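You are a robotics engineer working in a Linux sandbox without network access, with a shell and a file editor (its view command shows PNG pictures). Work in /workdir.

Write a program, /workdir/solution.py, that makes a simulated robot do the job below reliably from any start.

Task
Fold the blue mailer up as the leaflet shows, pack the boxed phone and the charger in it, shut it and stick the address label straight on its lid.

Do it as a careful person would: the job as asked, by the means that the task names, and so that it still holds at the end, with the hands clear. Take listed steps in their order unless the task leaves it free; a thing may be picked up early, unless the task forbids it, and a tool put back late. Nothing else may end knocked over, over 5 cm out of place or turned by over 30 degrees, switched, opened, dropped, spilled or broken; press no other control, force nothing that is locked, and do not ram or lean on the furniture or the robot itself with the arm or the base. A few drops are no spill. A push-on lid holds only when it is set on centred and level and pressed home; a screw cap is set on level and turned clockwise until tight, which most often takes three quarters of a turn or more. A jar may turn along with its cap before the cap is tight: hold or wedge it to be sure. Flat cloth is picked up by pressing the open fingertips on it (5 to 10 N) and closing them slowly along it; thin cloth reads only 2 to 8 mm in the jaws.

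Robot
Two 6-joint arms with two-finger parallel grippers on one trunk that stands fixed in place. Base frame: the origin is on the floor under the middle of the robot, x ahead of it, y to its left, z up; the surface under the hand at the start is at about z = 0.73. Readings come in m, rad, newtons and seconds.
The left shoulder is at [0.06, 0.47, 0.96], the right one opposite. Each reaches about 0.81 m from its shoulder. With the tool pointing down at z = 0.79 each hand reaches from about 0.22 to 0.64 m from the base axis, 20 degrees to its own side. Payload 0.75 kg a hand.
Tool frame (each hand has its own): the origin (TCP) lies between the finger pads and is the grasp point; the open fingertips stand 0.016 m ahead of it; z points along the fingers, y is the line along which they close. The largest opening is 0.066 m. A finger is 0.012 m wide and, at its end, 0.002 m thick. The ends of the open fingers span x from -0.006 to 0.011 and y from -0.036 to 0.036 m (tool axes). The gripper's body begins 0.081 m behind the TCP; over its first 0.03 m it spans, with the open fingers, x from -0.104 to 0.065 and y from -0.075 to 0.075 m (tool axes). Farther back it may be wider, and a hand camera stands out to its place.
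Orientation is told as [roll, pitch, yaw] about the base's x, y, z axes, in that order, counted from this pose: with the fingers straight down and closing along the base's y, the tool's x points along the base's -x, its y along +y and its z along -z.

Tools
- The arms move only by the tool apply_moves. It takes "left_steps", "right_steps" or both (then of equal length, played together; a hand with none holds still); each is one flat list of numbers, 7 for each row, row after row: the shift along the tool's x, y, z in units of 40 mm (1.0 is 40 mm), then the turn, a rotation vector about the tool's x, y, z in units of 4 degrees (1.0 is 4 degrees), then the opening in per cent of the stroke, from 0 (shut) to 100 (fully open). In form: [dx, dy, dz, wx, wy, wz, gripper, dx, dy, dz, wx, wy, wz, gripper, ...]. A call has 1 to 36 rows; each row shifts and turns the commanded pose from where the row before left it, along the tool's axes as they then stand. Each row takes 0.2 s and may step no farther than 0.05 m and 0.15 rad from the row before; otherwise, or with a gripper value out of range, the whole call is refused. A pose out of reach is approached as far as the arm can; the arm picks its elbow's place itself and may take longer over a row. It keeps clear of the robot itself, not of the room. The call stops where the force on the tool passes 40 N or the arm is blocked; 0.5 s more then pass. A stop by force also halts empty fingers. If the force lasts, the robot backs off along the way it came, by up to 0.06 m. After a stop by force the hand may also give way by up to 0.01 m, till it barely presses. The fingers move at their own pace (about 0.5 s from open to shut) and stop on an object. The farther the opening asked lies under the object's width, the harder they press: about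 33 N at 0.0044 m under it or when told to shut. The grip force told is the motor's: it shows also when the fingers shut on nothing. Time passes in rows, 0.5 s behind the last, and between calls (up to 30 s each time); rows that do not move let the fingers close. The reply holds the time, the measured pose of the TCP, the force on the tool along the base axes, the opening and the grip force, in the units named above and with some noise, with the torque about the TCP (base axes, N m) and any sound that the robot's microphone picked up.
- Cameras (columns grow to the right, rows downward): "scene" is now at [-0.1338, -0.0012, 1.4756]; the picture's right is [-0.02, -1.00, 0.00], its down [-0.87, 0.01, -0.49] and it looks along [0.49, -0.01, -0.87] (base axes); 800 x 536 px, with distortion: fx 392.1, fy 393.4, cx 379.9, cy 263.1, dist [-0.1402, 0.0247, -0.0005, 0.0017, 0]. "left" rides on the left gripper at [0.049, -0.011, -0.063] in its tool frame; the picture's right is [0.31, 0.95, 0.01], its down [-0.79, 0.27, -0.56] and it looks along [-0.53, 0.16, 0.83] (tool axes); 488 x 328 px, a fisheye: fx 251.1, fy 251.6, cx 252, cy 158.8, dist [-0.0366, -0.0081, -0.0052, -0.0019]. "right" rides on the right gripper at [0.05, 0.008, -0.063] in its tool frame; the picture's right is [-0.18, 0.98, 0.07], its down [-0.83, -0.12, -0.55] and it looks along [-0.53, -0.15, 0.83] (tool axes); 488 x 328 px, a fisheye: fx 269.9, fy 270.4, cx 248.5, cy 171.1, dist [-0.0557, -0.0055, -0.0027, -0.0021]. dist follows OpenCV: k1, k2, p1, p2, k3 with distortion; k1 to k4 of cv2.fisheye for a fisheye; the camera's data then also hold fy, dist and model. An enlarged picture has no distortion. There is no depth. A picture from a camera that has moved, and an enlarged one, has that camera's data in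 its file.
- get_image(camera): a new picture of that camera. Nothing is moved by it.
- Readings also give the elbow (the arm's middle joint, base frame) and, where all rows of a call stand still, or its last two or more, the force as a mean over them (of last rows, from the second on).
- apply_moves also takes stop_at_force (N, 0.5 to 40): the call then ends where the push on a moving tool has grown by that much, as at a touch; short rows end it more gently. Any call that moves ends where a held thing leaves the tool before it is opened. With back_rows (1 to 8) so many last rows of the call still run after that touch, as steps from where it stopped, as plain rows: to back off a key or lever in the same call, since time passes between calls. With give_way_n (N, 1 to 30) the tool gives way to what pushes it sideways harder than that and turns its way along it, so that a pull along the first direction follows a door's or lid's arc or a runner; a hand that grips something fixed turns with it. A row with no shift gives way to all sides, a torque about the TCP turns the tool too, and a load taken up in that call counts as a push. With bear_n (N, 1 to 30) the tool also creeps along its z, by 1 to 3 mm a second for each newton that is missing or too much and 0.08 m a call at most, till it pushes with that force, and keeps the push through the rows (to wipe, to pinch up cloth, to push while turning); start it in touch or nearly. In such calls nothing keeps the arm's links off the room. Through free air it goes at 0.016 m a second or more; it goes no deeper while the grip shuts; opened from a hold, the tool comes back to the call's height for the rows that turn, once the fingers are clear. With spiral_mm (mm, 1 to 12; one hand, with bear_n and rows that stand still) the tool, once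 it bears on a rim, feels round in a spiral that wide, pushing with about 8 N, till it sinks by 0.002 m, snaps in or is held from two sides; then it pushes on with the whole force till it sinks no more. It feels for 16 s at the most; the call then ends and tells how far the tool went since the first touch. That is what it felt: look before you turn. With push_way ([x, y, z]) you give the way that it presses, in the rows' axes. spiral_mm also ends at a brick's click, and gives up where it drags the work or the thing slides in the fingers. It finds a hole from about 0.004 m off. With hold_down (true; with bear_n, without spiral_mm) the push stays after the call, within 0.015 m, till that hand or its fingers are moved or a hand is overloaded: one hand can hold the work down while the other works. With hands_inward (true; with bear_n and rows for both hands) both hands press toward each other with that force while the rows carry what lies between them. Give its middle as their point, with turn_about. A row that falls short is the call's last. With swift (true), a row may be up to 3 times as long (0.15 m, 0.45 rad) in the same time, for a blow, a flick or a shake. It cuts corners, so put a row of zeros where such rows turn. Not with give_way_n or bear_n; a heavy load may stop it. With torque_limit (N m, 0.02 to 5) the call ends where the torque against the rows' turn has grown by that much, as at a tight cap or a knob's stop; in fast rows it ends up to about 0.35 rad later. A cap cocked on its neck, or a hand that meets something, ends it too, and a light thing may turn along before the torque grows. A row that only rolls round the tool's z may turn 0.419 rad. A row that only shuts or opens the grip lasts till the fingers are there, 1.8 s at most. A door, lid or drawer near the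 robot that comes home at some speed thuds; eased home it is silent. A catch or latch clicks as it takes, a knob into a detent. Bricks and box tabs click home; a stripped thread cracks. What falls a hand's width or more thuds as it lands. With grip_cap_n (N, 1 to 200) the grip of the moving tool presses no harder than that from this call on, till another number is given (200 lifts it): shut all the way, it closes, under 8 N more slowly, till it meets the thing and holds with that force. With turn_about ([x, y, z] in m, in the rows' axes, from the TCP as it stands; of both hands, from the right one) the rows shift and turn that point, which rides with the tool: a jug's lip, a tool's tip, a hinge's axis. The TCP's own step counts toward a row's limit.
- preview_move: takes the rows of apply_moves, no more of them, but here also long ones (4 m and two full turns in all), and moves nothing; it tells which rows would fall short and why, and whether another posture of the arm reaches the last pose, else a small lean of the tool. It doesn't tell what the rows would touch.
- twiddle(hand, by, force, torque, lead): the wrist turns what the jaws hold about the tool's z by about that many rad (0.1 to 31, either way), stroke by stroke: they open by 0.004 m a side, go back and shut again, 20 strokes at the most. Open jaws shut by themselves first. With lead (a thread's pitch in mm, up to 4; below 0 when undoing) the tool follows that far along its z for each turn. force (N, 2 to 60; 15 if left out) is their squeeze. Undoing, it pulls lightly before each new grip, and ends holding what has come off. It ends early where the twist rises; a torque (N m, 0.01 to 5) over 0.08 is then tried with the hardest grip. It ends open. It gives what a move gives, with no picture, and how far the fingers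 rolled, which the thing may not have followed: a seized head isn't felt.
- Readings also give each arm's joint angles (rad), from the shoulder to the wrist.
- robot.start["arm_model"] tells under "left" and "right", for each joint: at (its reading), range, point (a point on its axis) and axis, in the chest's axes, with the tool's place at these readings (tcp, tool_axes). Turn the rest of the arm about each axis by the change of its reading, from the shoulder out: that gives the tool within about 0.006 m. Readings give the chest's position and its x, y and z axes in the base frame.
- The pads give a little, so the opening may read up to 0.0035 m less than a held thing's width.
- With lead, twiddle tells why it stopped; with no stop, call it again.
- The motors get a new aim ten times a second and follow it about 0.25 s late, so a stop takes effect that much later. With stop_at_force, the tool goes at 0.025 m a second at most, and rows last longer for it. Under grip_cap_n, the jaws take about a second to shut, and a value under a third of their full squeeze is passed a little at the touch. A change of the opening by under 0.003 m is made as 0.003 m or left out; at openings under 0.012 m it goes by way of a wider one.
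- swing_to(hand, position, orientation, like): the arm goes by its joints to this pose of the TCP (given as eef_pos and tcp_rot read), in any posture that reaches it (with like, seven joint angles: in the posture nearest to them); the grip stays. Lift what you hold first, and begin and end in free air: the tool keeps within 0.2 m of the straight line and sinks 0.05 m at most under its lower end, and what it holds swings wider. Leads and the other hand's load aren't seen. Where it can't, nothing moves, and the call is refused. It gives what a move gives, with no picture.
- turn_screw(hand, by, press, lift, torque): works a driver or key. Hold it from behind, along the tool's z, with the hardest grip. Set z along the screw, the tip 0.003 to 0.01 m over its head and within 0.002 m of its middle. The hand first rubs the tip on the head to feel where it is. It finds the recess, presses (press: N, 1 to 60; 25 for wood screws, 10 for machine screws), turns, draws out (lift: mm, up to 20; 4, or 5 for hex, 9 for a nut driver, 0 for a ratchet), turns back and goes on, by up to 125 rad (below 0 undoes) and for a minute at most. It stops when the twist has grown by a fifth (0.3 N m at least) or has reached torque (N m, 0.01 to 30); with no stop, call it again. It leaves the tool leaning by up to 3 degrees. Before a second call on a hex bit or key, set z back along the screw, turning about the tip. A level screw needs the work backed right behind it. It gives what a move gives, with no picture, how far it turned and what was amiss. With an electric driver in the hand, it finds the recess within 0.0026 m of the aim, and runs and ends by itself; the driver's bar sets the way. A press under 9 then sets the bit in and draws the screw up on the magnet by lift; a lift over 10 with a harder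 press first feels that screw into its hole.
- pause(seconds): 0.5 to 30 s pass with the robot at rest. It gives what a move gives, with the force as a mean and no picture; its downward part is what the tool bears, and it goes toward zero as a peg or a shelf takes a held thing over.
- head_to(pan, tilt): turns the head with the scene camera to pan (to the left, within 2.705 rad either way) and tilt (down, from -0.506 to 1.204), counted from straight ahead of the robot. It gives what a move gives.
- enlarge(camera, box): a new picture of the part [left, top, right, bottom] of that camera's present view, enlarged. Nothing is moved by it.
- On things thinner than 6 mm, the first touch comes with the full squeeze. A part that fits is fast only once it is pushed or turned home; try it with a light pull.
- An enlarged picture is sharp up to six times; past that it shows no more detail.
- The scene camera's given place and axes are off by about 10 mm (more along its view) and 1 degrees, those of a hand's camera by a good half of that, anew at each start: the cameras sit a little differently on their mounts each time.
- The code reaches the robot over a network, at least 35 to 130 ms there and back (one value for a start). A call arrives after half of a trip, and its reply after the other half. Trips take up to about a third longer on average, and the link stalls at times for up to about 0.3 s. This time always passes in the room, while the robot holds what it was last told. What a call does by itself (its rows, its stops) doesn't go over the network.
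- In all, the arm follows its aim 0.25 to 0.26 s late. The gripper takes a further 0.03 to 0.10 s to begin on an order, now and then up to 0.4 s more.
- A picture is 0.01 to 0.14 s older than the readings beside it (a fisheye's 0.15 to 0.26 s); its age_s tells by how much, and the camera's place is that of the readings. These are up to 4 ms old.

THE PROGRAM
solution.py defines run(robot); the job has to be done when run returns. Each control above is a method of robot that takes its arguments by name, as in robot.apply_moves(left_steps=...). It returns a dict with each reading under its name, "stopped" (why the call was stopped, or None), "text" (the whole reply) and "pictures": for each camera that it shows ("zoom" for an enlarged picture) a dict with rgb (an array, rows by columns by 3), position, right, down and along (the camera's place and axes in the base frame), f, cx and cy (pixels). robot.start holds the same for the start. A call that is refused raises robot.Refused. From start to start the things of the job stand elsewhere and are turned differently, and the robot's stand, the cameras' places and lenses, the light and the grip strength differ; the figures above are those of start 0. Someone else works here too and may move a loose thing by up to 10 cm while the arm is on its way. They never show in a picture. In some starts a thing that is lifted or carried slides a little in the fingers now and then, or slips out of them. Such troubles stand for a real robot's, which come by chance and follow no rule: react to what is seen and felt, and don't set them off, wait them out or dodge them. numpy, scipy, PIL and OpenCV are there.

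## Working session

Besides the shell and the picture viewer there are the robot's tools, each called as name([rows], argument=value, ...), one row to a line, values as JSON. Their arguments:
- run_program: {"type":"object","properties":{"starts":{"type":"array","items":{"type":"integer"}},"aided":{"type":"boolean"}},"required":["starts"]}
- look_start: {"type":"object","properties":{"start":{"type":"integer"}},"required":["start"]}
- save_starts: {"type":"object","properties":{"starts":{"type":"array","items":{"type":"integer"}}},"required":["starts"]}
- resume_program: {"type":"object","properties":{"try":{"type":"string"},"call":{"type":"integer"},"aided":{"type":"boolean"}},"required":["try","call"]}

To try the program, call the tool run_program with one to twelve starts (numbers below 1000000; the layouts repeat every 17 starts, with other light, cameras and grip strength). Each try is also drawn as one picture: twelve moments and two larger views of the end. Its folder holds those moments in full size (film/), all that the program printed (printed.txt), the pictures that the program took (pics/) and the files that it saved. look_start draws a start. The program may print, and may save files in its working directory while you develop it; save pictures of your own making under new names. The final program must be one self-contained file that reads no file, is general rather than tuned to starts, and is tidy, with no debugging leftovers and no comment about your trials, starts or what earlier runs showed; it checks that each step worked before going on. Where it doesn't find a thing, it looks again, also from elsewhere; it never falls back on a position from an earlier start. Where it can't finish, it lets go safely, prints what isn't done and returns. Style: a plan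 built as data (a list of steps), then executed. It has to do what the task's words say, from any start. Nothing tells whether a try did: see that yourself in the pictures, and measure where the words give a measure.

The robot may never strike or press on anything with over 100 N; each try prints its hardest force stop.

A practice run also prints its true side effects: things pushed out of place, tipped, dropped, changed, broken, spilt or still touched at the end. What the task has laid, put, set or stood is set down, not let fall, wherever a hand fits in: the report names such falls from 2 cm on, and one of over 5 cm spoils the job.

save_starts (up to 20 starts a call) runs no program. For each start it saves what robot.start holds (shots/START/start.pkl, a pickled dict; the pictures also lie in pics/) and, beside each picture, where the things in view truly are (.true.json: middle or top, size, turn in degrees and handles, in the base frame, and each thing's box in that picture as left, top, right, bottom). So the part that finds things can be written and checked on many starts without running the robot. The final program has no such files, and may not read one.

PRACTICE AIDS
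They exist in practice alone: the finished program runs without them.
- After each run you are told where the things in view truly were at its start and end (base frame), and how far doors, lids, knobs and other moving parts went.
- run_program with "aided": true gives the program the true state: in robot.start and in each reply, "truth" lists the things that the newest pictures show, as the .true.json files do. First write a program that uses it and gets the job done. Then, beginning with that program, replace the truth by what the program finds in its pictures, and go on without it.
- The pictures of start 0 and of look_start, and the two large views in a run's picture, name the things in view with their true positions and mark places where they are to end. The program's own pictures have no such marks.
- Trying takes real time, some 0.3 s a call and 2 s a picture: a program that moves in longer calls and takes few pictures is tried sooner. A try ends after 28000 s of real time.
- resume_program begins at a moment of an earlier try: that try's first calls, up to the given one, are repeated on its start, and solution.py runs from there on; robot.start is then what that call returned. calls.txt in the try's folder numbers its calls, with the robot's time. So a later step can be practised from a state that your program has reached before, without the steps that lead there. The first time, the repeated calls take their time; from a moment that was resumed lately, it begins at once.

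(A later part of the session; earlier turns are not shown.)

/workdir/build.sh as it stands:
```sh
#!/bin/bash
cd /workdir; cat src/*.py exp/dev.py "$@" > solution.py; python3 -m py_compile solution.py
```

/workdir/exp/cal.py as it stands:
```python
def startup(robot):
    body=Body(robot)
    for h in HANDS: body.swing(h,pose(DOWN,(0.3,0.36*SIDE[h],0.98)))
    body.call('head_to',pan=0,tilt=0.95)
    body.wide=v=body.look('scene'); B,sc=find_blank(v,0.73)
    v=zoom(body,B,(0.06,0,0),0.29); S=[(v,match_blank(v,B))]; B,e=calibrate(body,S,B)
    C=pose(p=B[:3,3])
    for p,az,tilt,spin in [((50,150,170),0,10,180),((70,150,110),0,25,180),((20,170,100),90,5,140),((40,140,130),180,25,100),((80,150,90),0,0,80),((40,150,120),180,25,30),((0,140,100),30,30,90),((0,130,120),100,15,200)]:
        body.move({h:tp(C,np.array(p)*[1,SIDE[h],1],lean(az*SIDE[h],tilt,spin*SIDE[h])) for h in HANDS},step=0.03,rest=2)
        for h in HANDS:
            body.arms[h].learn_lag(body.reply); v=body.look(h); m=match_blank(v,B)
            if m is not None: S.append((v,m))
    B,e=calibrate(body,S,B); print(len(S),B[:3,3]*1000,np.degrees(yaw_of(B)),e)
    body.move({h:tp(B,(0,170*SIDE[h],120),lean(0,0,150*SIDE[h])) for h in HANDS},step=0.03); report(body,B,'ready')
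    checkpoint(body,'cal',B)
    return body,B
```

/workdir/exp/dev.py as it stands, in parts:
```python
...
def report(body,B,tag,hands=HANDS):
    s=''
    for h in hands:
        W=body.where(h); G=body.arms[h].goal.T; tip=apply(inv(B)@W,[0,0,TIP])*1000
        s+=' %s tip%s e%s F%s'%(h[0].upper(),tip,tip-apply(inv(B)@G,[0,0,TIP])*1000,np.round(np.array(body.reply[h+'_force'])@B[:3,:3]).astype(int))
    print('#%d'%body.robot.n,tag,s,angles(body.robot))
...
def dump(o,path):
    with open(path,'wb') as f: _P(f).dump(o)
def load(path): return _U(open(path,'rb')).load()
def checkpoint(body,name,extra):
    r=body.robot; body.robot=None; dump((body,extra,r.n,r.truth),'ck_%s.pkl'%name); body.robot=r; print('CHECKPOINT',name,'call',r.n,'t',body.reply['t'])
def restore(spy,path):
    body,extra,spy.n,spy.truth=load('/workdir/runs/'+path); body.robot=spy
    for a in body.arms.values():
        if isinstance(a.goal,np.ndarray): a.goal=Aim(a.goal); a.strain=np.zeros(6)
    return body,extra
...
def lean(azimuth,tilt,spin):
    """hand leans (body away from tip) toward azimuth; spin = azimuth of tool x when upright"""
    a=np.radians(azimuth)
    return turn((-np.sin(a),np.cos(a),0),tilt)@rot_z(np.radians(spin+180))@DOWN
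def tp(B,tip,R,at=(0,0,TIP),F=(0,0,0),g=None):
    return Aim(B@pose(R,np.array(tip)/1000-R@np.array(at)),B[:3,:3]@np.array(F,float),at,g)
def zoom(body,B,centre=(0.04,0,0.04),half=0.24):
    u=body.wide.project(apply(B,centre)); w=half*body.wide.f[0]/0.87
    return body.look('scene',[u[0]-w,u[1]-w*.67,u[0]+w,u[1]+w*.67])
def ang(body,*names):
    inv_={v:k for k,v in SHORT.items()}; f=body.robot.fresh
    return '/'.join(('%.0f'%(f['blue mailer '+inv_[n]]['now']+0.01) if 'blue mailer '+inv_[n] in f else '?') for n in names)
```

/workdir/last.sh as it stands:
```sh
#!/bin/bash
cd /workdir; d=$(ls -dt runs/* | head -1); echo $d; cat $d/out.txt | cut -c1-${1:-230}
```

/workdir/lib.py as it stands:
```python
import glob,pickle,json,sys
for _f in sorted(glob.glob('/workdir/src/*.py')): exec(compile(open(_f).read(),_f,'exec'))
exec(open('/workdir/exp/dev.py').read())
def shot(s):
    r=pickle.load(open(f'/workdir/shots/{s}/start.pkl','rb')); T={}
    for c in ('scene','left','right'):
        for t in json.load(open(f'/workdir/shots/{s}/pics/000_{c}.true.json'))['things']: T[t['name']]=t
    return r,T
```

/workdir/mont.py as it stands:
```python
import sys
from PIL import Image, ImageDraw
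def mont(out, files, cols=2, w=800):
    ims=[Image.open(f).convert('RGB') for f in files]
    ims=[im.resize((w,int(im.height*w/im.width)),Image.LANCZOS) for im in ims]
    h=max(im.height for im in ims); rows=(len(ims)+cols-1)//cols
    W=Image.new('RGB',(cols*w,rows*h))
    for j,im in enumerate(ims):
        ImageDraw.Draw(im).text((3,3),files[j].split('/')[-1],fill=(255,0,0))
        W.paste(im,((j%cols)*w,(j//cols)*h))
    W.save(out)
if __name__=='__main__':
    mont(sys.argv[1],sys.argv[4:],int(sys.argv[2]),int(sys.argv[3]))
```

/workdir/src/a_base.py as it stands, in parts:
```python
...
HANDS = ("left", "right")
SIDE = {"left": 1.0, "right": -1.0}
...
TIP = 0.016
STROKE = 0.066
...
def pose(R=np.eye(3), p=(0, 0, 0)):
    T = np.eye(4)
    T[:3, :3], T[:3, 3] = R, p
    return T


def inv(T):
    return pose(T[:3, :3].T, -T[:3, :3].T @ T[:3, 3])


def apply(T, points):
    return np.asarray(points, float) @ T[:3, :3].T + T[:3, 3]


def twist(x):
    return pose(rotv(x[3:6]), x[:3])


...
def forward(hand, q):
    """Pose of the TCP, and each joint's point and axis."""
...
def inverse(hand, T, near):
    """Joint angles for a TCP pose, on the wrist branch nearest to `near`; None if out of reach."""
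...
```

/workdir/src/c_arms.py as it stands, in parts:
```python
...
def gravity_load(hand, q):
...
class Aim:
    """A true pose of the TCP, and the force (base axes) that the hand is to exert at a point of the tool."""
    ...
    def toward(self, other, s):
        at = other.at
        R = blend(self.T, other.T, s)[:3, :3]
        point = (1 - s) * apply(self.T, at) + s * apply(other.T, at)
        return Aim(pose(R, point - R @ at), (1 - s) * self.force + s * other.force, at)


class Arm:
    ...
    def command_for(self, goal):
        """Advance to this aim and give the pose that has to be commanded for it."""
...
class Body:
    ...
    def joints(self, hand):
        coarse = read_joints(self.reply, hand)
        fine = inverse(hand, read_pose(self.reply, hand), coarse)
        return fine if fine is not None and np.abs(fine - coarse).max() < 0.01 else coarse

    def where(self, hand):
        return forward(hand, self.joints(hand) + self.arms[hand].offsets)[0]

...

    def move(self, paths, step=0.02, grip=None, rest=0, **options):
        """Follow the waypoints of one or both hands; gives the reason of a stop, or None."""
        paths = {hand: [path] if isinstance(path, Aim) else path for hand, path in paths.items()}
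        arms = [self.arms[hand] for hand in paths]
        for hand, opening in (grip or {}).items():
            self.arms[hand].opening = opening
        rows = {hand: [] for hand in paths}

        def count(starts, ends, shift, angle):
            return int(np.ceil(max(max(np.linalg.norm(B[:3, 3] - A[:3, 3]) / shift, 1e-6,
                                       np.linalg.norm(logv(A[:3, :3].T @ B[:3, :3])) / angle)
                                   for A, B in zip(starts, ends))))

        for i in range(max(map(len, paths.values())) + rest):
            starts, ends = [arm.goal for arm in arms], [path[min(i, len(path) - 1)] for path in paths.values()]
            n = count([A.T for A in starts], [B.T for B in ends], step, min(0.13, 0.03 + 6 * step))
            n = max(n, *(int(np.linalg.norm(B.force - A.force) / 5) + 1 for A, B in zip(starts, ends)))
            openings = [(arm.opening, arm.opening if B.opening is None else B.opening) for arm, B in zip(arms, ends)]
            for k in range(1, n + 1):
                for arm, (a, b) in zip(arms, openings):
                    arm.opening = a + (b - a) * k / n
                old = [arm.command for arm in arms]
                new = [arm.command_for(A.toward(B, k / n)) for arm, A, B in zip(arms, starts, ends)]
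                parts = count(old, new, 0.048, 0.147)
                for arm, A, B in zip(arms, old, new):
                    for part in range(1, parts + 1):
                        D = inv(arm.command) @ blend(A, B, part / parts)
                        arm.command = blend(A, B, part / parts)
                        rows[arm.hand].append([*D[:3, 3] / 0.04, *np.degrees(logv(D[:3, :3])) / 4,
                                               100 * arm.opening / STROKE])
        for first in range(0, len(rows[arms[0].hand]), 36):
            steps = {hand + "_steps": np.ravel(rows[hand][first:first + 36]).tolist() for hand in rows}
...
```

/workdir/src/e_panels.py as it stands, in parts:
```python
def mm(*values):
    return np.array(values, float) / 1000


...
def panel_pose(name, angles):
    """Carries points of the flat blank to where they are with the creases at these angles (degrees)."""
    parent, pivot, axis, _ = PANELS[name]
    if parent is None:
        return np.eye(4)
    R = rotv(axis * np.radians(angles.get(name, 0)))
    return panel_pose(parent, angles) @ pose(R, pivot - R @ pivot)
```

resume_program(try="012_start8", call=30, aided=true)

```text
start 8: the program ran to its end; ended at 48 s after 22 calls; force stops 0; side effects: post box is still touched; post box left dust is still touched; picture: runs/015_start8/film.png
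truly, at the start (base frame, m): blue mailer middle [0.338, 0.002, 0.728], turned -83.0 degrees; boxed phone middle [0.522, 0.42, 0.735], turned -39.0 degrees; blue mailer inside top [0.342, 0.002, 0.73], turned -83.0 degrees; charger middle [0.52, 0.267, 0.736], turned -76.0 degrees; address label middle [0.505, -0.302, 0.802], turned -90.0 degrees; blue mailer left inner wall middle [0.315, 0.188, 0.728], turned to -0.0 degrees (shut 90.0, open 0.0); blue mailer left wall top middle [0.319, 0.156, 0.728], turned to -0.0 degrees (shut 90.0, open 0.0); blue mailer left outer wall middle [0.323, 0.124, 0.728], turned to -0.0 degrees (shut 90.0, open 0.0); blue mailer left back ear middle [0.403, 0.123, 0.728], turned to 0.0 degrees (shut 90.0, open 0.0); blue mailer left lid wing middle [0.484, 0.124, 0.728], turned to 0.0 degrees (shut 90.0, open 0.0); blue mailer left front ear middle [0.245, 0.103, 0.728], turned to -0.0 degrees (shut 90.0, open 0.0); blue mailer back wall middle [0.418, 0.012, 0.728], turned to -0.0 degrees (shut 90.0, open 0.0); blue mailer right front ear middle [0.273, -0.12, 0.728], turned to -0.0 degrees (shut 90.0, open 0.0); blue mailer front wall middle [0.258, -0.008, 0.728], turned to 0.0 degrees (shut 90.0, open 0.0); blue mailer right outer wall middle [0.353, -0.12, 0.728], turned to -0.0 degrees (shut 90.0, open 0.0); blue mailer lid middle [0.497, 0.021, 0.728], turned to -0.0 degrees (shut 90.0, open 0.0)
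truly, at the end (base frame, m): blue mailer middle [0.338, 0.001, 0.728], turned -84.0 degrees; boxed phone middle [0.522, 0.42, 0.735], turned -39.0 degrees; blue mailer inside top [0.342, 0.002, 0.73], turned -84.0 degrees; charger middle [0.52, 0.267, 0.736], turned -76.0 degrees; address label middle [0.505, -0.302, 0.802], turned -90.0 degrees; blue mailer left lid wing middle [0.486, 0.122, 0.734], turned to 7.9 degrees (shut 90.0, open 0.0); blue mailer right outer wall middle [0.352, -0.121, 0.728], turned to 0.0 degrees (shut 90.0, open 0.0); blue mailer right front ear middle [0.272, -0.119, 0.728], turned to 0.0 degrees (shut 90.0, open 0.0); blue mailer left back ear middle [0.405, 0.122, 0.729], turned to 0.0 degrees (shut 90.0, open 0.0); blue mailer front wall middle [0.258, -0.008, 0.728], turned to 0.0 degrees (shut 90.0, open 0.0); blue mailer right wall top middle [0.356, -0.154, 0.728], turned to -0.0 degrees (shut 90.0, open 0.0); blue mailer right back ear middle [0.43, -0.101, 0.729], turned to 0.0 degrees (shut 90.0, open 0.0); blue mailer back wall middle [0.419, 0.011, 0.729], turned to 1.5 degrees (shut 90.0, open 0.0); blue mailer lid middle [0.498, 0.019, 0.731], turned to 0.0 degrees (shut 90.0, open 0.0); blue mailer tuck flap middle [0.573, 0.028, 0.733], turned to -0.0 degrees (shut 90.0, open 0.0); blue mailer right inner wall middle [0.36, -0.185, 0.728], turned to -0.0 degrees (shut 90.0, open 0.0)
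truly, parts that move: blue mailer left inner wall turns from 90 (shut) to 0 (open) degrees: -0 at the start, -0 to -0 on the way, -0 at the end; blue mailer left wall top turns from 90 (shut) to 0 (open) degrees: -0 at the start, -0 to -0 on the way, -0 at the end; blue mailer left outer wall turns from 90 (shut) to 0 (open) degrees: -0 at the start, -0 to -0 on the way, 0 at the end; blue mailer left back ear turns from 90 (shut) to 0 (open) degrees: 0 at the start, 0 to 0 on the way, 0 at the end; blue mailer left lid wing turns from 90 (shut) to 0 (open) degrees: 0 at the start, 0 to 7.9 on the way, 7.9 at the end; blue mailer left front ear turns from 90 (shut) to 0 (open) degrees: -0 at the start, -0 to -0 on the way, -0 at the end; blue mailer back wall turns from 90 (shut) to 0 (open) degrees: -0 at the start, -0 to 1.5 on the way, 1.5 at the end; blue mailer right front ear turns from 90 (shut) to 0 (open) degrees: -0 at the start, -0 to -0 on the way, 0 at the end
```

```bash
cd /workdir; ./last.sh 400; d=$(ls -dt runs/* | head -1); python3 mont.py pics/a.png 3 520 $d/pics/*zoom.png
```

```text
runs/015_start8
#32 hold  R tip[ -2.4 -57.2   0.4] e[-2.4 -2.2 -2.6] F[ 3  1 17] FW 0 BW 0 Lbe 0 Low 0 Lwt 0 Liw 0 Rfe 0 Rbe 0 Row 0 Rwt 0 Riw 0 | [0.338, 0.002, 0.728] y7 t0
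up[170.5 141.1   9. ] F[0 0 2] 0/0/0
dn[170.3 141.4   0.4] F[-6  7 10] 0/0/0
in[167.  129.8   0.1] F[-4 11  2] 0/0/0
0[167.7 128.9   3. ] F[ 0  6 -3] 3/0/0
2[168.  128.3   4.2] F[ 2  3 -3] 4/0/0
4[168.5 128.2   5.5] F[ 0  3 -4] 6/0/0
6[168.3 128.2   7.3] F[ 1  4 -4] 7/0/1
8[168.6 128.    8. ] F[ 0  4 -4] 7/0/1
10[168.1 127.9  10.2] F[ 0  3 -4] 8/0/2
```

View /workdir/pics/a.png

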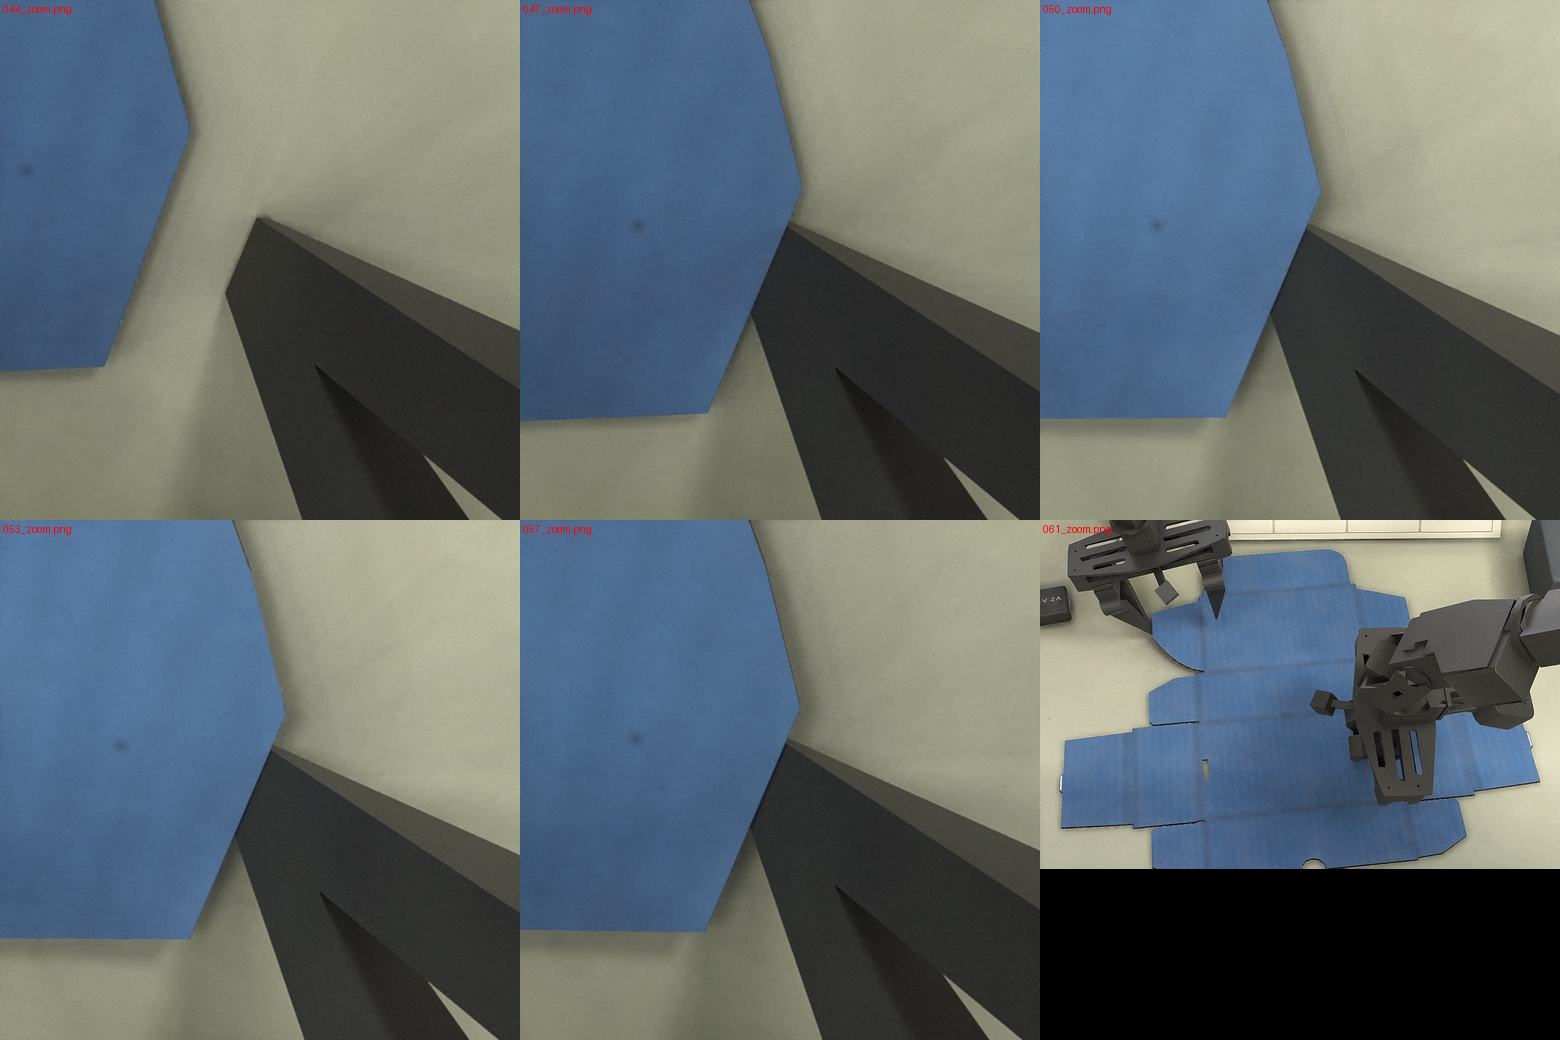

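```bash
cd /workdir; python3 - <<'E'
s=open('/workdir/src/c_arms.py').read()
old=s[s.index("            n = max(n, *(int(np.linalg.norm(B.force"):s.index("                parts = count(old, new")]
new='''            n = max(n, *(int(np.linalg.norm(B.force - A.force) / 6) + 1 for A, B in zip(starts, ends)))
            openings = [(arm.opening, arm.opening if B.opening is None else B.opening) for arm, B in zip(arms, ends)]
            paces = np.array([0.5] + [1] * (n - 1) + [0.5, 0.2] if n > 1 and step > 0.01 else [1] * n)
            for s in np.cumsum(paces) / paces.sum():
                for arm, (a, b) in zip(arms, openings):
                    arm.opening = np.clip(a + (b - a) * s, 0, STROKE)
                old = [arm.command for arm in arms]
                new = [arm.command_for(A.toward(B, s)) for arm, A, B in zip(arms, starts, ends)]
'''
s=s.replace(old,new).replace("def move(self, paths, step=0.02,","def move(self, paths, step=0.03,")
open('/workdir/src/c_arms.py','w').write(s)
E
cat >> exp/dev.py <<'E'
def rep(body,B,h,tag,*names):
    a=body.arms[h]; f=apply(inv(B)@body.where(h),a.goal.at)*1000; F=np.array(body.reply[h+'_force'])@B[:3,:3]; m=body.robot.fresh.get('blue mailer')
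    print('#%d %s %s e%s F%s q5 %.1f g%.1f %s'%(body.robot.n,tag,np.round(f).astype(int),f-apply(inv(B)@a.goal.T,a.goal.at)*1000,np.round(F).astype(int),body.joints(h)[4],body.reply[h+'_grip_width']*1000,ang(body,*names)),'%s y%.0f t%s'%(m['centre'],m['yaw']+90,m['tilt']) if m else '')
E
cat > exp/e9.py <<'E'
def main(robot):
    body,B=restore(robot,'012_start8/ck_cal.pkl')
    h='left'; o='right'
    def hold(x,y,Rh,F=22):
        body.move({o:[tp(B,(x,y,60),Rh),tp(B,(x,y,8),Rh)]},grip={o:0.0})
        body.move({o:[tp(B,(x,y,3),Rh),tp(B,(x,y,3),Rh,F=(0,0,-F))]},step=0.004); rep(body,B,o,'hold')
    def release():
        G=body.arms[o].goal; body.move({o:[Aim(G.T),Aim(pose(p=(0,0,0.05))@G.T)]},step=0.015)
    hold(170,-35,lean(-130,20,90))
    N=('Lwg','LID','BW'); at=(0.002,0.033,TIP); x=170; edge=132; L=50
    def A(y,z,t,F=(0,0)): return tp(B,(x,y,z),lean(90,t,180),at,(0,*F))
    body.move({h:[A(edge+5,60,10),A(edge+5,8,10)]});  rep(body,B,h,'up',*N); body.move({h:[A(edge+5,0,10,(0,-3)),A(edge,0,10,(-9,-2))]},step=0.003); rep(body,B,h,'in',*N)
    for a,t,b in ((10,10,0),(20,10,0),(25,30,3),(28,45,8),(32,58,16),(32,58,22)):
        c,n=np.cos(np.radians(a)),np.sin(np.radians(a)); push=9 if b<2 else 5 if b<5 else 0; t_=np.radians(t)
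        body.move({h:A(edge-L+L*c-b*np.sin(t_),L*n-b*np.cos(t_),t,(-push*c,-push*n))},step=0.003 if b==0 else 0.008); rep(body,B,h,a,*N)
    def G(angles,g):
        at=np.array([0.002,max(g,0.003)/2,TIP]); R=lean(90,90,180)
        return Aim(B@panel_pose('left wing',angles)@pose(R,mm(x,110,0)-R@at),at=at,opening=g)
    body.move({h:[G({'left wing':32},g) for g in (0.055,0.044,0.033,0.022,0.011,0)]},rest=3); rep(body,B,h,'pinch',*N)
    release(); hold(0,-55,lean(-150,15,90),15)
    zoom(body,B); checkpoint(body,'wing',B)
    for a,w in ((10,32),(20,30),(35,20),(50,10),(65,0),(80,0),(45,0)):
        body.move({h:G({'left wing':w,'back':a},0)},step=0.01); rep(body,B,h,a,*N)
    zoom(body,B); report(body,B,'end'); checkpoint(body,'up',B)
E
./build.sh exp/e9.py
```

```text
(no output)
```

resume_program(try="012_start8", call=30, aided=true)

```text
start 8: the program ran to its end; ended at 69 s after 23 calls; force stops 0; side effects: post box is still touched; picture: runs/016_start8/film.png
truly, at the start (base frame, m): blue mailer middle [0.338, 0.002, 0.728], turned -83.0 degrees; boxed phone middle [0.522, 0.42, 0.735], turned -39.0 degrees; blue mailer inside top [0.342, 0.002, 0.73], turned -83.0 degrees; charger middle [0.52, 0.267, 0.736], turned -76.0 degrees; address label middle [0.505, -0.302, 0.802], turned -90.0 degrees; blue mailer left inner wall middle [0.315, 0.188, 0.728], turned to -0.0 degrees (shut 90.0, open 0.0); blue mailer left wall top middle [0.319, 0.156, 0.728], turned to -0.0 degrees (shut 90.0, open 0.0); blue mailer left outer wall middle [0.323, 0.124, 0.728], turned to -0.0 degrees (shut 90.0, open 0.0); blue mailer left back ear middle [0.403, 0.123, 0.728], turned to 0.0 degrees (shut 90.0, open 0.0); blue mailer left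 lid wing middle [0.484, 0.124, 0.728], turned to 0.0 degrees (shut 90.0, open 0.0); blue mailer left front ear middle [0.245, 0.103, 0.728], turned to -0.0 degrees (shut 90.0, open 0.0); blue mailer back wall middle [0.418, 0.012, 0.728], turned to -0.0 degrees (shut 90.0, open 0.0); blue mailer right front ear middle [0.273, -0.12, 0.728], turned to -0.0 degrees (shut 90.0, open 0.0); blue mailer front wall middle [0.258, -0.008, 0.728], turned to 0.0 degrees (shut 90.0, open 0.0); blue mailer right outer wall middle [0.353, -0.12, 0.728], turned to -0.0 degrees (shut 90.0, open 0.0); blue mailer lid middle [0.497, 0.021, 0.728], turned to -0.0 degrees (shut 90.0, open 0.0)
truly, at the end (base frame, m): blue mailer middle [0.337, 0.001, 0.728], turned -83.0 degrees; boxed phone middle [0.522, 0.42, 0.735], turned -39.0 degrees; blue mailer inside top [0.341, 0.001, 0.73], turned -83.0 degrees; charger middle [0.522, 0.267, 0.736], turned -77.0 degrees; address label middle [0.505, -0.302, 0.802], turned -90.0 degrees; blue mailer right outer wall middle [0.353, -0.121, 0.728], turned to 0.0 degrees (shut 90.0, open 0.0); blue mailer left lid wing middle [0.484, 0.123, 0.73], turned to 5.1 degrees (shut 90.0, open 0.0); blue mailer right front ear middle [0.272, -0.121, 0.728], turned to 0.0 degrees (shut 90.0, open 0.0); blue mailer front wall middle [0.257, -0.009, 0.728], turned to 0.0 degrees (shut 90.0, open 0.0); blue mailer right wall top middle [0.357, -0.154, 0.728], turned to -0.0 degrees (shut 90.0, open 0.0); blue mailer right back ear middle [0.43, -0.101, 0.728], turned to 0.0 degrees (shut 90.0, open 0.0); blue mailer left back ear middle [0.402, 0.122, 0.728], turned to 0.0 degrees (shut 90.0, open 0.0); blue mailer back wall middle [0.418, 0.011, 0.728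], turned to 0.0 degrees (shut 90.0, open 0.0); blue mailer right inner wall middle [0.361, -0.186, 0.728], turned to -0.0 degrees (shut 90.0, open 0.0); blue mailer lid middle [0.497, 0.021, 0.728], turned to 0.0 degrees (shut 90.0, open 0.0); blue mailer left outer wall middle [0.322, 0.123, 0.728], turned to 0.0 degrees (shut 90.0, open 0.0)
truly, parts that move: blue mailer left inner wall turns from 90 (shut) to 0 (open) degrees: -0 at the start, -0 to -0 on the way, -0 at the end; blue mailer left wall top turns from 90 (shut) to 0 (open) degrees: -0 at the start, -0 to -0 on the way, 0 at the end; blue mailer left outer wall turns from 90 (shut) to 0 (open) degrees: -0 at the start, -0 to -0 on the way, 0 at the end; blue mailer left back ear turns from 90 (shut) to 0 (open) degrees: 0 at the start, 0 to 0 on the way, 0 at the end; blue mailer left lid wing turns from 90 (shut) to 0 (open) degrees: 0 at the start, 0 to 20.4 on the way, 5.1 at the end; blue mailer left front ear turns from 90 (shut) to 0 (open) degrees: -0 at the start, -0 to -0 on the way, -0 at the end; blue mailer back wall turns from 90 (shut) to 0 (open) degrees: -0 at the start, -0 to -0 on the way, 0 at the end; blue mailer right front ear turns from 90 (shut) to 0 (open) degrees: -0 at the start, -0 to -0 on the way, 0 at the end
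```

```bash
cd /workdir; ./last.sh 400; d=$(ls -dt runs/* | head -1); python3 mont.py pics/a.png 2 600 $d/pics/*zoom.png
```

```text
runs/016_start8
#32 hold [168 -34   1] e[-2.1  0.8 -2. ] F[ 1 -1 20] q5 0.8 g0.0  [0.338, 0.002, 0.728] y7 t0
#33 up [170 141   6] e[ 0.2  4.2 -2.4] F[-1  1  2] q5 0.9 g65.9 0/0/0 [0.338, 0.002, 0.728] y7 t0
#34 in [169 129   0] e[-1.3 -2.9  0.3] F[-7 16  3] q5 0.9 g65.9 0/0/0 [0.337, 0.001, 0.728] y7 t0
#35 10 [168 128  10] e[-1.7 -2.8  1.5] F[ 1  8 -4] q5 1.0 g65.9 12/0/0 [0.337, 0.001, 0.728] y7 t0
#36 20 [168 126  18] e[-1.8 -2.7  0.6] F[ 1  6 -3] q5 1.0 g65.9 20/0/0 [0.337, 0.001, 0.728] y7 t0
#37 25 [168 126  16] e[-2.4  0.2 -2.8] F[ 5 -5 -3] q5 0.7 g65.9 5/0/0 [0.337, 0.001, 0.728] y7 t0
#38 28 [170 122  16] e[ 0.1  1.3 -1.7] F[ 1 -2  2] q5 0.7 g65.9 5/0/0 [0.337, 0.001, 0.728] y7 t0
#39 32 [170 113  17] e[-0.1  2.6 -1.4] F[ 1 -1  1] q5 0.8 g65.9 5/0/0 [0.337, 0.001, 0.728] y7 t0
#40 32 [171 108  15] e[1.1 1.9 0.2] F[-4  3  3] q5 0.8 g65.9 5/0/0 [0.337, 0.001, 0.728] y7 t0
#41 pinch [169 108  14] e[-0.5  1.3 -0.6] F[ 1 -1  3] q5 0.9 g0.0 5/0/0 [0.337, 0.001, 0.728] y7 t0
#44 hold [ -1 -57   1] e[-1.4 -1.5 -2.5] F[ 2  3 18] q5 0.5 g0.0  [0.338, 0.001, 0.728] y7 t0
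CHECKPOINT wing call 45 t 58.6
#46 10 [166 109  32] e[ 0.2  2.2 -3.4] F[ 5 -2 -4] q5 0.8 g0.0 5/0/0 [0.338, 0.001, 0.728] y7 t0
#47 20 [157 108  53] e[-1.7  1.1 -1.3] F[ 3 -2 -4] q5 0.8 g0.0 5/0/0 [0.338, 0.001, 0.728] y7 t0
#48 35 [144 111  74] e[-0.3  2.  -2.6] F[ 2 -1  2] q5 1.0 g0.0 5/0/0 [0.338, 0.001, 0.728] y7 t0
#49 50 [124 111  91] e[-0.9  1.3 -3.2] F[ 2 -2  2] q5 1.3 g0.0 5/?/0 [0.338, 0.001, 0.728] y7 t0
#50 65 [103 111 108] e[-0.   1.3 -0.2] F[-4  1  2] q5 1.4 g0.0 5/?/0 [0.338, 0.001, 0.728] y7 t0
#51 80 [ 73 111 118] e[-0.6  0.6  0.2] F[ 4 -2 -5] q5 1.4 g0.0 5/?/0 [0.337, 0.001, 0.728] y7 t0
#52 45 [138 111  83] e[ 1.2  1.  -1.3] F[-3  2  3] q5 1.4 g0.0 5/0/0 [0.337, 0.001, 0.728] y7 t0
#53 end  L tip[137.9 111.   85.4] e[ 1.2  1.  -1.3] F[-3  2  3] R tip[ -1.9 -56.7   0.6] e[-1.9 -1.7 -2.4] F[ 2  1 13] FW 0 BW 0 LID 0 Lbe 0 Low 0 Lwg 5 Rfe 0 Rbe 0 Row 0 Rwt 0 Riw 0 | [0.337, 0.001, 0.728] y7 t0
CHECKPOINT up call 53 t 68.6
```

View /workdir/pics/a.png

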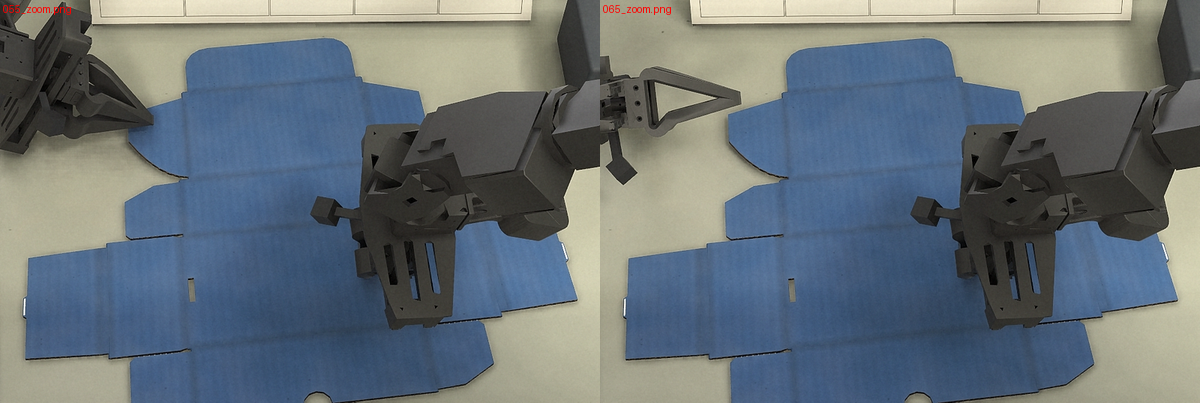

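```bash
cd /workdir; cat > exp/e11.py <<'E'
def main(robot):
    body,B=startup(robot)
    rng=np.random.default_rng(1); D=[]
    C=pose(p=(0.35,0,B[2,3]))
    for i in range(14):
        base={}
        for h in HANDS:
            s=SIDE[h]
            while True:
                p=np.array([rng.uniform(-20,150),s*rng.uniform(140,220),rng.uniform(110,160)]); az=rng.uniform(-180,180); t=rng.uniform(0,35); sp=rng.uniform(0,200)
                if abs(az+90)<60: t=min(t,10)
                A=tp(C,p,lean(az*s,t,sp*s)); q=body.arms[h].q; ok=True
                for u in np.linspace(0,1,20):
                    q=inverse(h,body.arms[h].goal.toward(A,u).T,q)
                    if q is None or q[4]<0.4 or q[2]<0.5 or abs(q[5])>2.8: ok=False; break
                if ok: break
            base[h]=A
        for k in range(4):
            body.move({h:Aim(base[h].T@twist(rng.normal(size=6)*([0.008]*3+[0.03]*3)*(k>0))) for h in HANDS},step=0.03 if k==0 else 0.005)
            for h in HANDS:
                a=body.arms[h]; D.append((h,k,body.joints(h),a.q.copy(),a.offsets,a.way.copy(),a.command.copy()))
    pickle.dump(D,open('D.pkl','wb'))
    for a in body.arms.values(): print(a.lag.T*1000)
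E
./build.sh exp/cal.py exp/e11.py
```

```text
(no output)
```

run_program(starts=[8,10,13], aided=true)

```text
start 8: the program ran to its end; ended at 147 s after 86 calls; force stops 0; side effects: none; picture: runs/017_start8/film.png
truly, at the start (base frame, m): blue mailer middle [0.338, 0.002, 0.728], turned -83.0 degrees; boxed phone middle [0.522, 0.42, 0.735], turned -39.0 degrees; blue mailer inside top [0.342, 0.002, 0.73], turned -83.0 degrees; charger middle [0.52, 0.267, 0.736], turned -76.0 degrees; address label middle [0.505, -0.302, 0.802], turned -90.0 degrees; blue mailer left inner wall middle [0.315, 0.188, 0.728], turned to -0.0 degrees (shut 90.0, open 0.0); blue mailer left wall top middle [0.319, 0.156, 0.728], turned to -0.0 degrees (shut 90.0, open 0.0); blue mailer left outer wall middle [0.323, 0.124, 0.728], turned to -0.0 degrees (shut 90.0, open 0.0); blue mailer left back ear middle [0.403, 0.123, 0.728], turned to 0.0 degrees (shut 90.0, open 0.0); blue mailer left lid wing middle [0.484, 0.124, 0.728], turned to 0.0 degrees (shut 90.0, open 0.0); blue mailer left front ear middle [0.245, 0.103, 0.728], turned to -0.0 degrees (shut 90.0, open 0.0); blue mailer back wall middle [0.418, 0.012, 0.728], turned to -0.0 degrees (shut 90.0, open 0.0); blue mailer right front ear middle [0.273, -0.12, 0.728], turned to -0.0 degrees (shut 90.0, open 0.0); blue mailer front wall middle [0.258, -0.008, 0.728], turned to 0.0 degrees (shut 90.0, open 0.0); blue mailer right outer wall middle [0.353, -0.12, 0.728], turned to -0.0 degrees (shut 90.0, open 0.0); blue mailer lid middle [0.497, 0.021, 0.728], turned to -0.0 degrees (shut 90.0, open 0.0)
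truly, at the end (base frame, m): blue mailer middle [0.338, 0.002, 0.728], turned -83.0 degrees; boxed phone middle [0.522, 0.42, 0.735], turned -39.0 degrees; blue mailer inside top [0.342, 0.002, 0.73], turned -83.0 degrees; charger middle [0.52, 0.267, 0.736], turned -76.0 degrees; address label middle [0.505, -0.302, 0.802], turned -90.0 degrees; blue mailer left back ear middle [0.403, 0.123, 0.728], turned to 0.0 degrees (shut 90.0, open 0.0); blue mailer left lid wing middle [0.484, 0.124, 0.728], turned to 0.0 degrees (shut 90.0, open 0.0); blue mailer right inner wall middle [0.361, -0.185, 0.728], turned to -0.0 degrees (shut 90.0, open 0.0); blue mailer right wall top middle [0.357, -0.153, 0.728], turned to -0.0 degrees (shut 90.0, open 0.0); blue mailer right back ear middle [0.431, -0.1, 0.728], turned to 0.0 degrees (shut 90.0, open 0.0); blue mailer right outer wall middle [0.353, -0.12, 0.728], turned to -0.0 degrees (shut 90.0, open 0.0); blue mailer left outer wall middle [0.323, 0.124, 0.728], turned to -0.0 degrees (shut 90.0, open 0.0); blue mailer left wall top middle [0.319, 0.156, 0.728], turned to -0.0 degrees (shut 90.0, open 0.0); blue mailer left inner wall middle [0.315, 0.188, 0.728], turned to -0.0 degrees (shut 90.0, open 0.0); label feeder middle [0.55, -0.302, 0.764], turned -90.0 degrees; blue mailer back wall middle [0.418, 0.012, 0.728], turned to -0.0 degrees (shut 90.0, open 0.0)
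truly, parts that move: blue mailer left inner wall turns from 90 (shut) to 0 (open) degrees: -0 at the start, -0 to -0 on the way, -0 at the end; blue mailer left wall top turns from 90 (shut) to 0 (open) degrees: -0 at the start, -0 to -0 on the way, -0 at the end; blue mailer left outer wall turns from 90 (shut) to 0 (open) degrees: -0 at the start, -0 to -0 on the way, -0 at the end; blue mailer left back ear turns from 90 (shut) to 0 (open) degrees: 0 at the start, 0 to 0 on the way, 0 at the end; blue mailer left lid wing turns from 90 (shut) to 0 (open) degrees: 0 at the start, 0 to 0 on the way, 0 at the end; blue mailer left front ear turns from 90 (shut) to 0 (open) degrees: -0 at the start, -0 to -0 on the way, -0 at the end; blue mailer back wall turns from 90 (shut) to 0 (open) degrees: -0 at the start, -0 to -0 on the way, -0 at the end; blue mailer right front ear turns from 90 (shut) to 0 (open) degrees: -0 at the start, -0 to -0 on the way, -0 at the end

start 10: the program ran to its end; ended at 149 s after 86 calls; force stops 0; side effects: none; picture: runs/017_start10/film.png
truly, at the start (base frame, m): blue mailer middle [0.269, 0.019, 0.732], turned -97.0 degrees; boxed phone middle [0.466, 0.292, 0.739], turned -149.0 degrees; blue mailer inside top [0.273, 0.019, 0.733], turned -97.0 degrees; charger middle [0.249, 0.375, 0.739], turned 146.0 degrees; address label middle [0.399, -0.221, 0.806], turned -109.0 degrees; blue mailer left inner wall middle [0.293, 0.206, 0.732], turned to -0.0 degrees (shut 90.0, open 0.0); blue mailer left wall top middle [0.289, 0.174, 0.732], turned to -0.0 degrees (shut 90.0, open 0.0); blue mailer right outer wall middle [0.253, -0.103, 0.732], turned to -0.0 degrees (shut 90.0, open 0.0); blue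 mailer right back ear middle [0.334, -0.102, 0.732], turned to 0.0 degrees (shut 90.0, open 0.0); blue mailer back wall middle [0.349, 0.009, 0.732], turned to -0.0 degrees (shut 90.0, open 0.0); blue mailer left outer wall middle [0.284, 0.141, 0.732], turned to -0.0 degrees (shut 90.0, open 0.0); blue mailer left back ear middle [0.362, 0.121, 0.732], turned to 0.0 degrees (shut 90.0, open 0.0); blue mailer right wall top middle [0.249, -0.135, 0.732], turned to -0.0 degrees (shut 90.0, open 0.0); blue mailer right front ear middle [0.176, -0.082, 0.732], turned to -0.0 degrees (shut 90.0, open 0.0); blue mailer front wall middle [0.189, 0.03, 0.732], turned to -0.0 degrees (shut 90.0, open 0.0); blue mailer right inner wall middle [0.245, -0.167, 0.732], turned to -0.0 degrees (shut 90.0, open 0.0)
truly, at the end (base frame, m): blue mailer middle [0.269, 0.019, 0.732], turned -97.0 degrees; boxed phone middle [0.466, 0.292, 0.739], turned -149.0 degrees; blue mailer inside top [0.273, 0.019, 0.733], turned -97.0 degrees; charger middle [0.249, 0.375, 0.739], turned 146.0 degrees; address label middle [0.399, -0.221, 0.806], turned -109.0 degrees; label feeder middle [0.442, -0.236, 0.768], turned -109.0 degrees; blue mailer left lid wing middle [0.441, 0.102, 0.732], turned to 0.0 degrees (shut 90.0, open 0.0); blue mailer left back ear middle [0.362, 0.121, 0.732], turned to 0.0 degrees (shut 90.0, open 0.0); blue mailer right lid wing middle [0.415, -0.104, 0.732], turned to 0.0 degrees (shut 90.0, open 0.0); blue mailer right back ear middle [0.334, -0.102, 0.732], turned to 0.0 degrees (shut 90.0, open 0.0); blue mailer left wall top middle [0.289, 0.174, 0.732], turned to -0.0 degrees (shut 90.0, open 0.0); blue mailer lid middle [0.428, -0.001, 0.732], turned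 to -0.0 degrees (shut 90.0, open 0.0); blue mailer left outer wall middle [0.284, 0.141, 0.732], turned to -0.0 degrees (shut 90.0, open 0.0); blue mailer left inner wall middle [0.293, 0.206, 0.732], turned to -0.0 degrees (shut 90.0, open 0.0); blue mailer back wall middle [0.349, 0.009, 0.732], turned to -0.0 degrees (shut 90.0, open 0.0); blue mailer tuck flap middle [0.503, -0.01, 0.732], turned to -0.0 degrees (shut 90.0, open 0.0)
truly, parts that move: blue mailer left inner wall turns from 90 (shut) to 0 (open) degrees: -0 at the start, -0 to -0 on the way, -0 at the end; blue mailer left wall top turns from 90 (shut) to 0 (open) degrees: -0 at the start, -0 to -0 on the way, -0 at the end; blue mailer right outer wall turns from 90 (shut) to 0 (open) degrees: -0 at the start, -0 to -0 on the way, -0 at the end; blue mailer right back ear turns from 90 (shut) to 0 (open) degrees: 0 at the start, 0 to 0 on the way, 0 at the end; blue mailer back wall turns from 90 (shut) to 0 (open) degrees: -0 at the start, -0 to -0 on the way, -0 at the end; blue mailer left outer wall turns from 90 (shut) to 0 (open) degrees: -0 at the start, -0 to -0 on the way, -0 at the end; blue mailer left back ear turns from 90 (shut) to 0 (open) degrees: 0 at the start, 0 to 0 on the way, 0 at the end; blue mailer right wall top turns from 90 (shut) to 0 (open) degrees: -0 at the start, -0 to -0 on the way, -0 at the end

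start 13: the program ran to its end; ended at 151 s after 86 calls; force stops 0; side effects: none; picture: runs/017_start13/film.png
truly, at the start (base frame, m): blue mailer middle [0.332, -0.087, 0.721], turned -96.0 degrees; boxed phone middle [0.537, 0.073, 0.728], turned 178.0 degrees; blue mailer inside top [0.336, -0.087, 0.723], turned -96.0 degrees; charger middle [0.268, 0.262, 0.729], turned -77.0 degrees; address label middle [0.458, -0.444, 0.795], turned -106.0 degrees; blue mailer left inner wall middle [0.352, 0.1, 0.721], turned to -0.0 degrees (shut 90.0, open 0.0); blue mailer left wall top middle [0.348, 0.068, 0.721], turned to -0.0 degrees (shut 90.0, open 0.0); blue mailer left back ear middle [0.423, 0.017, 0.721], turned to 0.0 degrees (shut 90.0, open 0.0); blue mailer left outer wall middle [0.345, 0.036, 0.721], turned to -0.0 degrees (shut 90.0, open 0.0); blue mailer left lid wing middle [0.503, -0.001, 0.721], turned to 0.0 degrees (shut 90.0, open 0.0); blue mailer left front ear middle [0.265, 0.033, 0.721], turned to -0.0 degrees (shut 90.0, open 0.0); blue mailer right back ear middle [0.4, -0.207, 0.721], turned to 0.0 degrees (shut 90.0, open 0.0); blue mailer right inner wall middle [0.313, -0.274, 0.721], turned to -0.0 degrees (shut 90.0, open 0.0); blue mailer right wall top middle [0.316, -0.242, 0.721], turned to -0.0 degrees (shut 90.0, open 0.0); blue mailer right outer wall middle [0.32, -0.209, 0.721], turned to -0.0 degrees (shut 90.0, open 0.0); blue mailer back wall middle [0.413, -0.095, 0.721], turned to -0.0 degrees (shut 90.0, open 0.0)
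truly, at the end (base frame, m): blue mailer middle [0.332, -0.087, 0.721], turned -96.0 degrees; boxed phone middle [0.537, 0.073, 0.728], turned 178.0 degrees; blue mailer inside top [0.336, -0.087, 0.723], turned -96.0 degrees; charger middle [0.268, 0.262, 0.729], turned -77.0 degrees; address label middle [0.458, -0.444, 0.795], turned -106.0 degrees; blue mailer right back ear middle [0.4, -0.207, 0.721], turned to 0.0 degrees (shut 90.0, open 0.0); blue mailer right lid wing middle [0.481, -0.206, 0.721], turned to 0.0 degrees (shut 90.0, open 0.0); blue mailer back wall middle [0.413, -0.095, 0.721], turned to -0.0 degrees (shut 90.0, open 0.0); blue mailer left inner wall middle [0.352, 0.1, 0.721], turned to -0.0 degrees (shut 90.0, open 0.0); blue mailer lid middle [0.492, -0.103, 0.721], turned to -0.0 degrees (shut 90.0, open 0.0); blue mailer right outer wall middle [0.32, -0.209, 0.721], turned to -0.0 degrees (shut 90.0, open 0.0); blue mailer left wall top middle [0.348, 0.068, 0.721], turned to -0.0 degrees (shut 90.0, open 0.0); blue mailer right wall top middle [0.316, -0.242, 0.721], turned to -0.0 degrees (shut 90.0, open 0.0); blue mailer left back ear middle [0.423, 0.017, 0.721], turned to 0.0 degrees (shut 90.0, open 0.0); blue mailer left outer wall middle [0.345, 0.036, 0.721], turned to -0.0 degrees (shut 90.0, open 0.0); blue mailer right inner wall middle [0.313, -0.274, 0.721], turned to -0.0 degrees (shut 90.0, open 0.0)
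truly, parts that move: blue mailer left inner wall turns from 90 (shut) to 0 (open) degrees: -0 at the start, -0 to -0 on the way, -0 at the end; blue mailer left wall top turns from 90 (shut) to 0 (open) degrees: -0 at the start, -0 to -0 on the way, -0 at the end; blue mailer left back ear turns from 90 (shut) to 0 (open) degrees: 0 at the start, 0 to 0 on the way, 0 at the end; blue mailer left outer wall turns from 90 (shut) to 0 (open) degrees: -0 at the start, -0 to -0 on the way, -0 at the end; blue mailer left lid wing turns from 90 (shut) to 0 (open) degrees: 0 at the start, 0 to 0 on the way, 0 at the end; blue mailer left front ear turns from 90 (shut) to 0 (open) degrees: -0 at the start, -0 to -0 on the way, -0 at the end; blue mailer right back ear turns from 90 (shut) to 0 (open) degrees: 0 at the start, 0 to 0 on the way, 0 at the end; blue mailer right inner wall turns from 90 (shut) to 0 (open) degrees: -0 at the start, -0 to -0 on the way, -0 at the end
```

```bash
cd /workdir; cat > fit8.py <<'E'
exec(open('lib.py').read())
for d in sys.argv[1:]:
    D=pickle.load(open(d+'/D.pkl','rb')); print(d,open(d+'/out.txt').readline().strip())
    for h in HANDS:
        S=[x for x in D if x[0]==h]
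        res=np.array([x[2]+x[4]-x[3] for x in S]); E=np.array([x[2]-inverse(h,x[6],x[2]) for x in S])*1000; W=np.array([x[5] for x in S]); G=np.array([gravity_load(h,x[3]) for x in S])
        pe=np.array([forward(h,x[2]+x[4])[0][:3,3]-forward(h,x[3])[0][:3,3] for x in S])*1000
        print(' ',h,'res',res.mean(0)*1000,res.std(0)*1000,'pos',pe.mean(0),pe.std(0))
        o=[]
        for j in range(6):
            k=abs(W[:,j])>0.99; A=np.c_[G[:,j]*0+1,W[:,j],G[:,j],W[:,j]*abs(G[:,j])][k]; x=np.linalg.lstsq(np.vstack([A,np.eye(4)*0.03]),np.r_[E[k,j],np.zeros(4)],rcond=None)[0]
            o.append('%s %.1f'%(x,(A@x-E[k,j]).std()))
        print('    ',' | '.join(o))
E
python3 fit8.py runs/017_start*
```

```text
runs/017_start10 17 [270.2  20.3 729.1] -6.939954972248729 0.27051872074469574
  left res [ 0.4  3.5 -3.  -1.5  0.1  1.6] [1.7 3.8 7.3 3.2 4.9 4. ] pos [ 0.4 -0.2 -0.9] [0.7 0.8 0.8]
     [ 0.7 -2.5  0.   0. ] 1.5 | [ -0.1 -11.5   3.6  -1.3] 3.8 | [-17.9 -15.    6.2   2.1] 7.3 | [-0.6 -2.9 16.   4.2] 2.9 | [-1.  -4.4 -6.4  6. ] 4.8 | [ 0.2 -3.2  0.  -0. ] 3.5
  right res [-2.4 -1.1 -1.5  4.   3.8 -5.8] [1.3 2.6 4.5 2.8 3.9 3.8] pos [ 0.1 -0.5  0.9] [0.6 0.6 0.7]
     [-1.3 -2.2  0.   0. ] 1.3 | [-1.2 -5.1  3.1 -2. ] 2.3 | [ 5.3  3.6  0.1 -3.8] 3.9 | [  2.   -1.7  18.2 -15.5] 2.5 | [  3.4  -5.   11.6 -11.9] 3.5 | [-3.  -4.1  0.   0. ] 3.5
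runs/017_start13 17 [326.9 -89.7 720.9] -6.582835655709797 0.20225013693647542
  left res [ 0.9  0.1 -1.8  0.9  2.   0.9] [1.7 3.  4.9 2.5 4.3 4.9] pos [-0.2 -0.5  0.4] [0.8 0.7 0.9]
     [ 1.5 -2.7  0.   0. ] 1.7 | [ 2.6 -9.1  2.5 -1.4] 2.6 | [-20.9  26.3   7.7 -10.1] 4.4 | [ 0.9 -3.2 16.6 -3.1] 2.4 | [ 0.8 -6.5 11.  16.3] 3.5 | [ 1.  -4.5  0.  -0. ] 3.8
  right res [-0.7 -0.7  1.1  1.4  0.6 -0.3] [1.6 3.  5.2 3.  4.3 3.9] pos [-0.2 -0.3  0.1] [0.9 0.7 1. ]
     [-0.1 -3.2  0.   0. ] 1.5 | [ 5.  -9.7  2.3 -1.5] 2.9 | [  2.8 -59.1   2.   14.4] 4.7 | [  1.2  -1.8   5.1 -14.1] 2.4 | [-1.2 -3.9 18.2  0.4] 4.1 | [-1.  -4.6 -0.  -0. ] 3.4
runs/017_start8 17 [337.9   1.5 727.3] 6.741214643394054 0.16496361294011422
  left res [-1.2  1.2 -1.3 -0.3  0.  -0.6] [1.9 3.6 5.3 3.  3.8 3.7] pos [ 0.5  0.4 -0.4] [0.9 0.8 1. ]
     [-0.5 -2.8  0.   0. ] 1.8 | [ -3.6 -16.7   3.9  -0.6] 3.1 | [  4.5 -44.9  -0.2  10.7] 4.8 | [-0.5 -2.7 20.6  2.3] 2.6 | [-0.  -4.9 -2.7  2.7] 3.7 | [-0.6 -3.5  0.   0. ] 3.6
  right res [-0.1  1.4 -1.9  0.9  1.3  0.3] [1.7 3.2 4.9 2.4 4.4 3.7] pos [ 0.1  0.2 -0.1] [0.6 0.8 0.9]
     [ 0.8 -2.5  0.   0. ] 1.6 | [ 9.  -7.9  2.2 -1.6] 3.0 | [-20.4 -15.    7.1   1.8] 4.6 | [ 0.  -3.   8.1  2.9] 2.3 | [ 0.7 -5.4 19.6 -3.4] 3.9 | [ 1.3 -3.3 -0.   0. ] 3.1
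```

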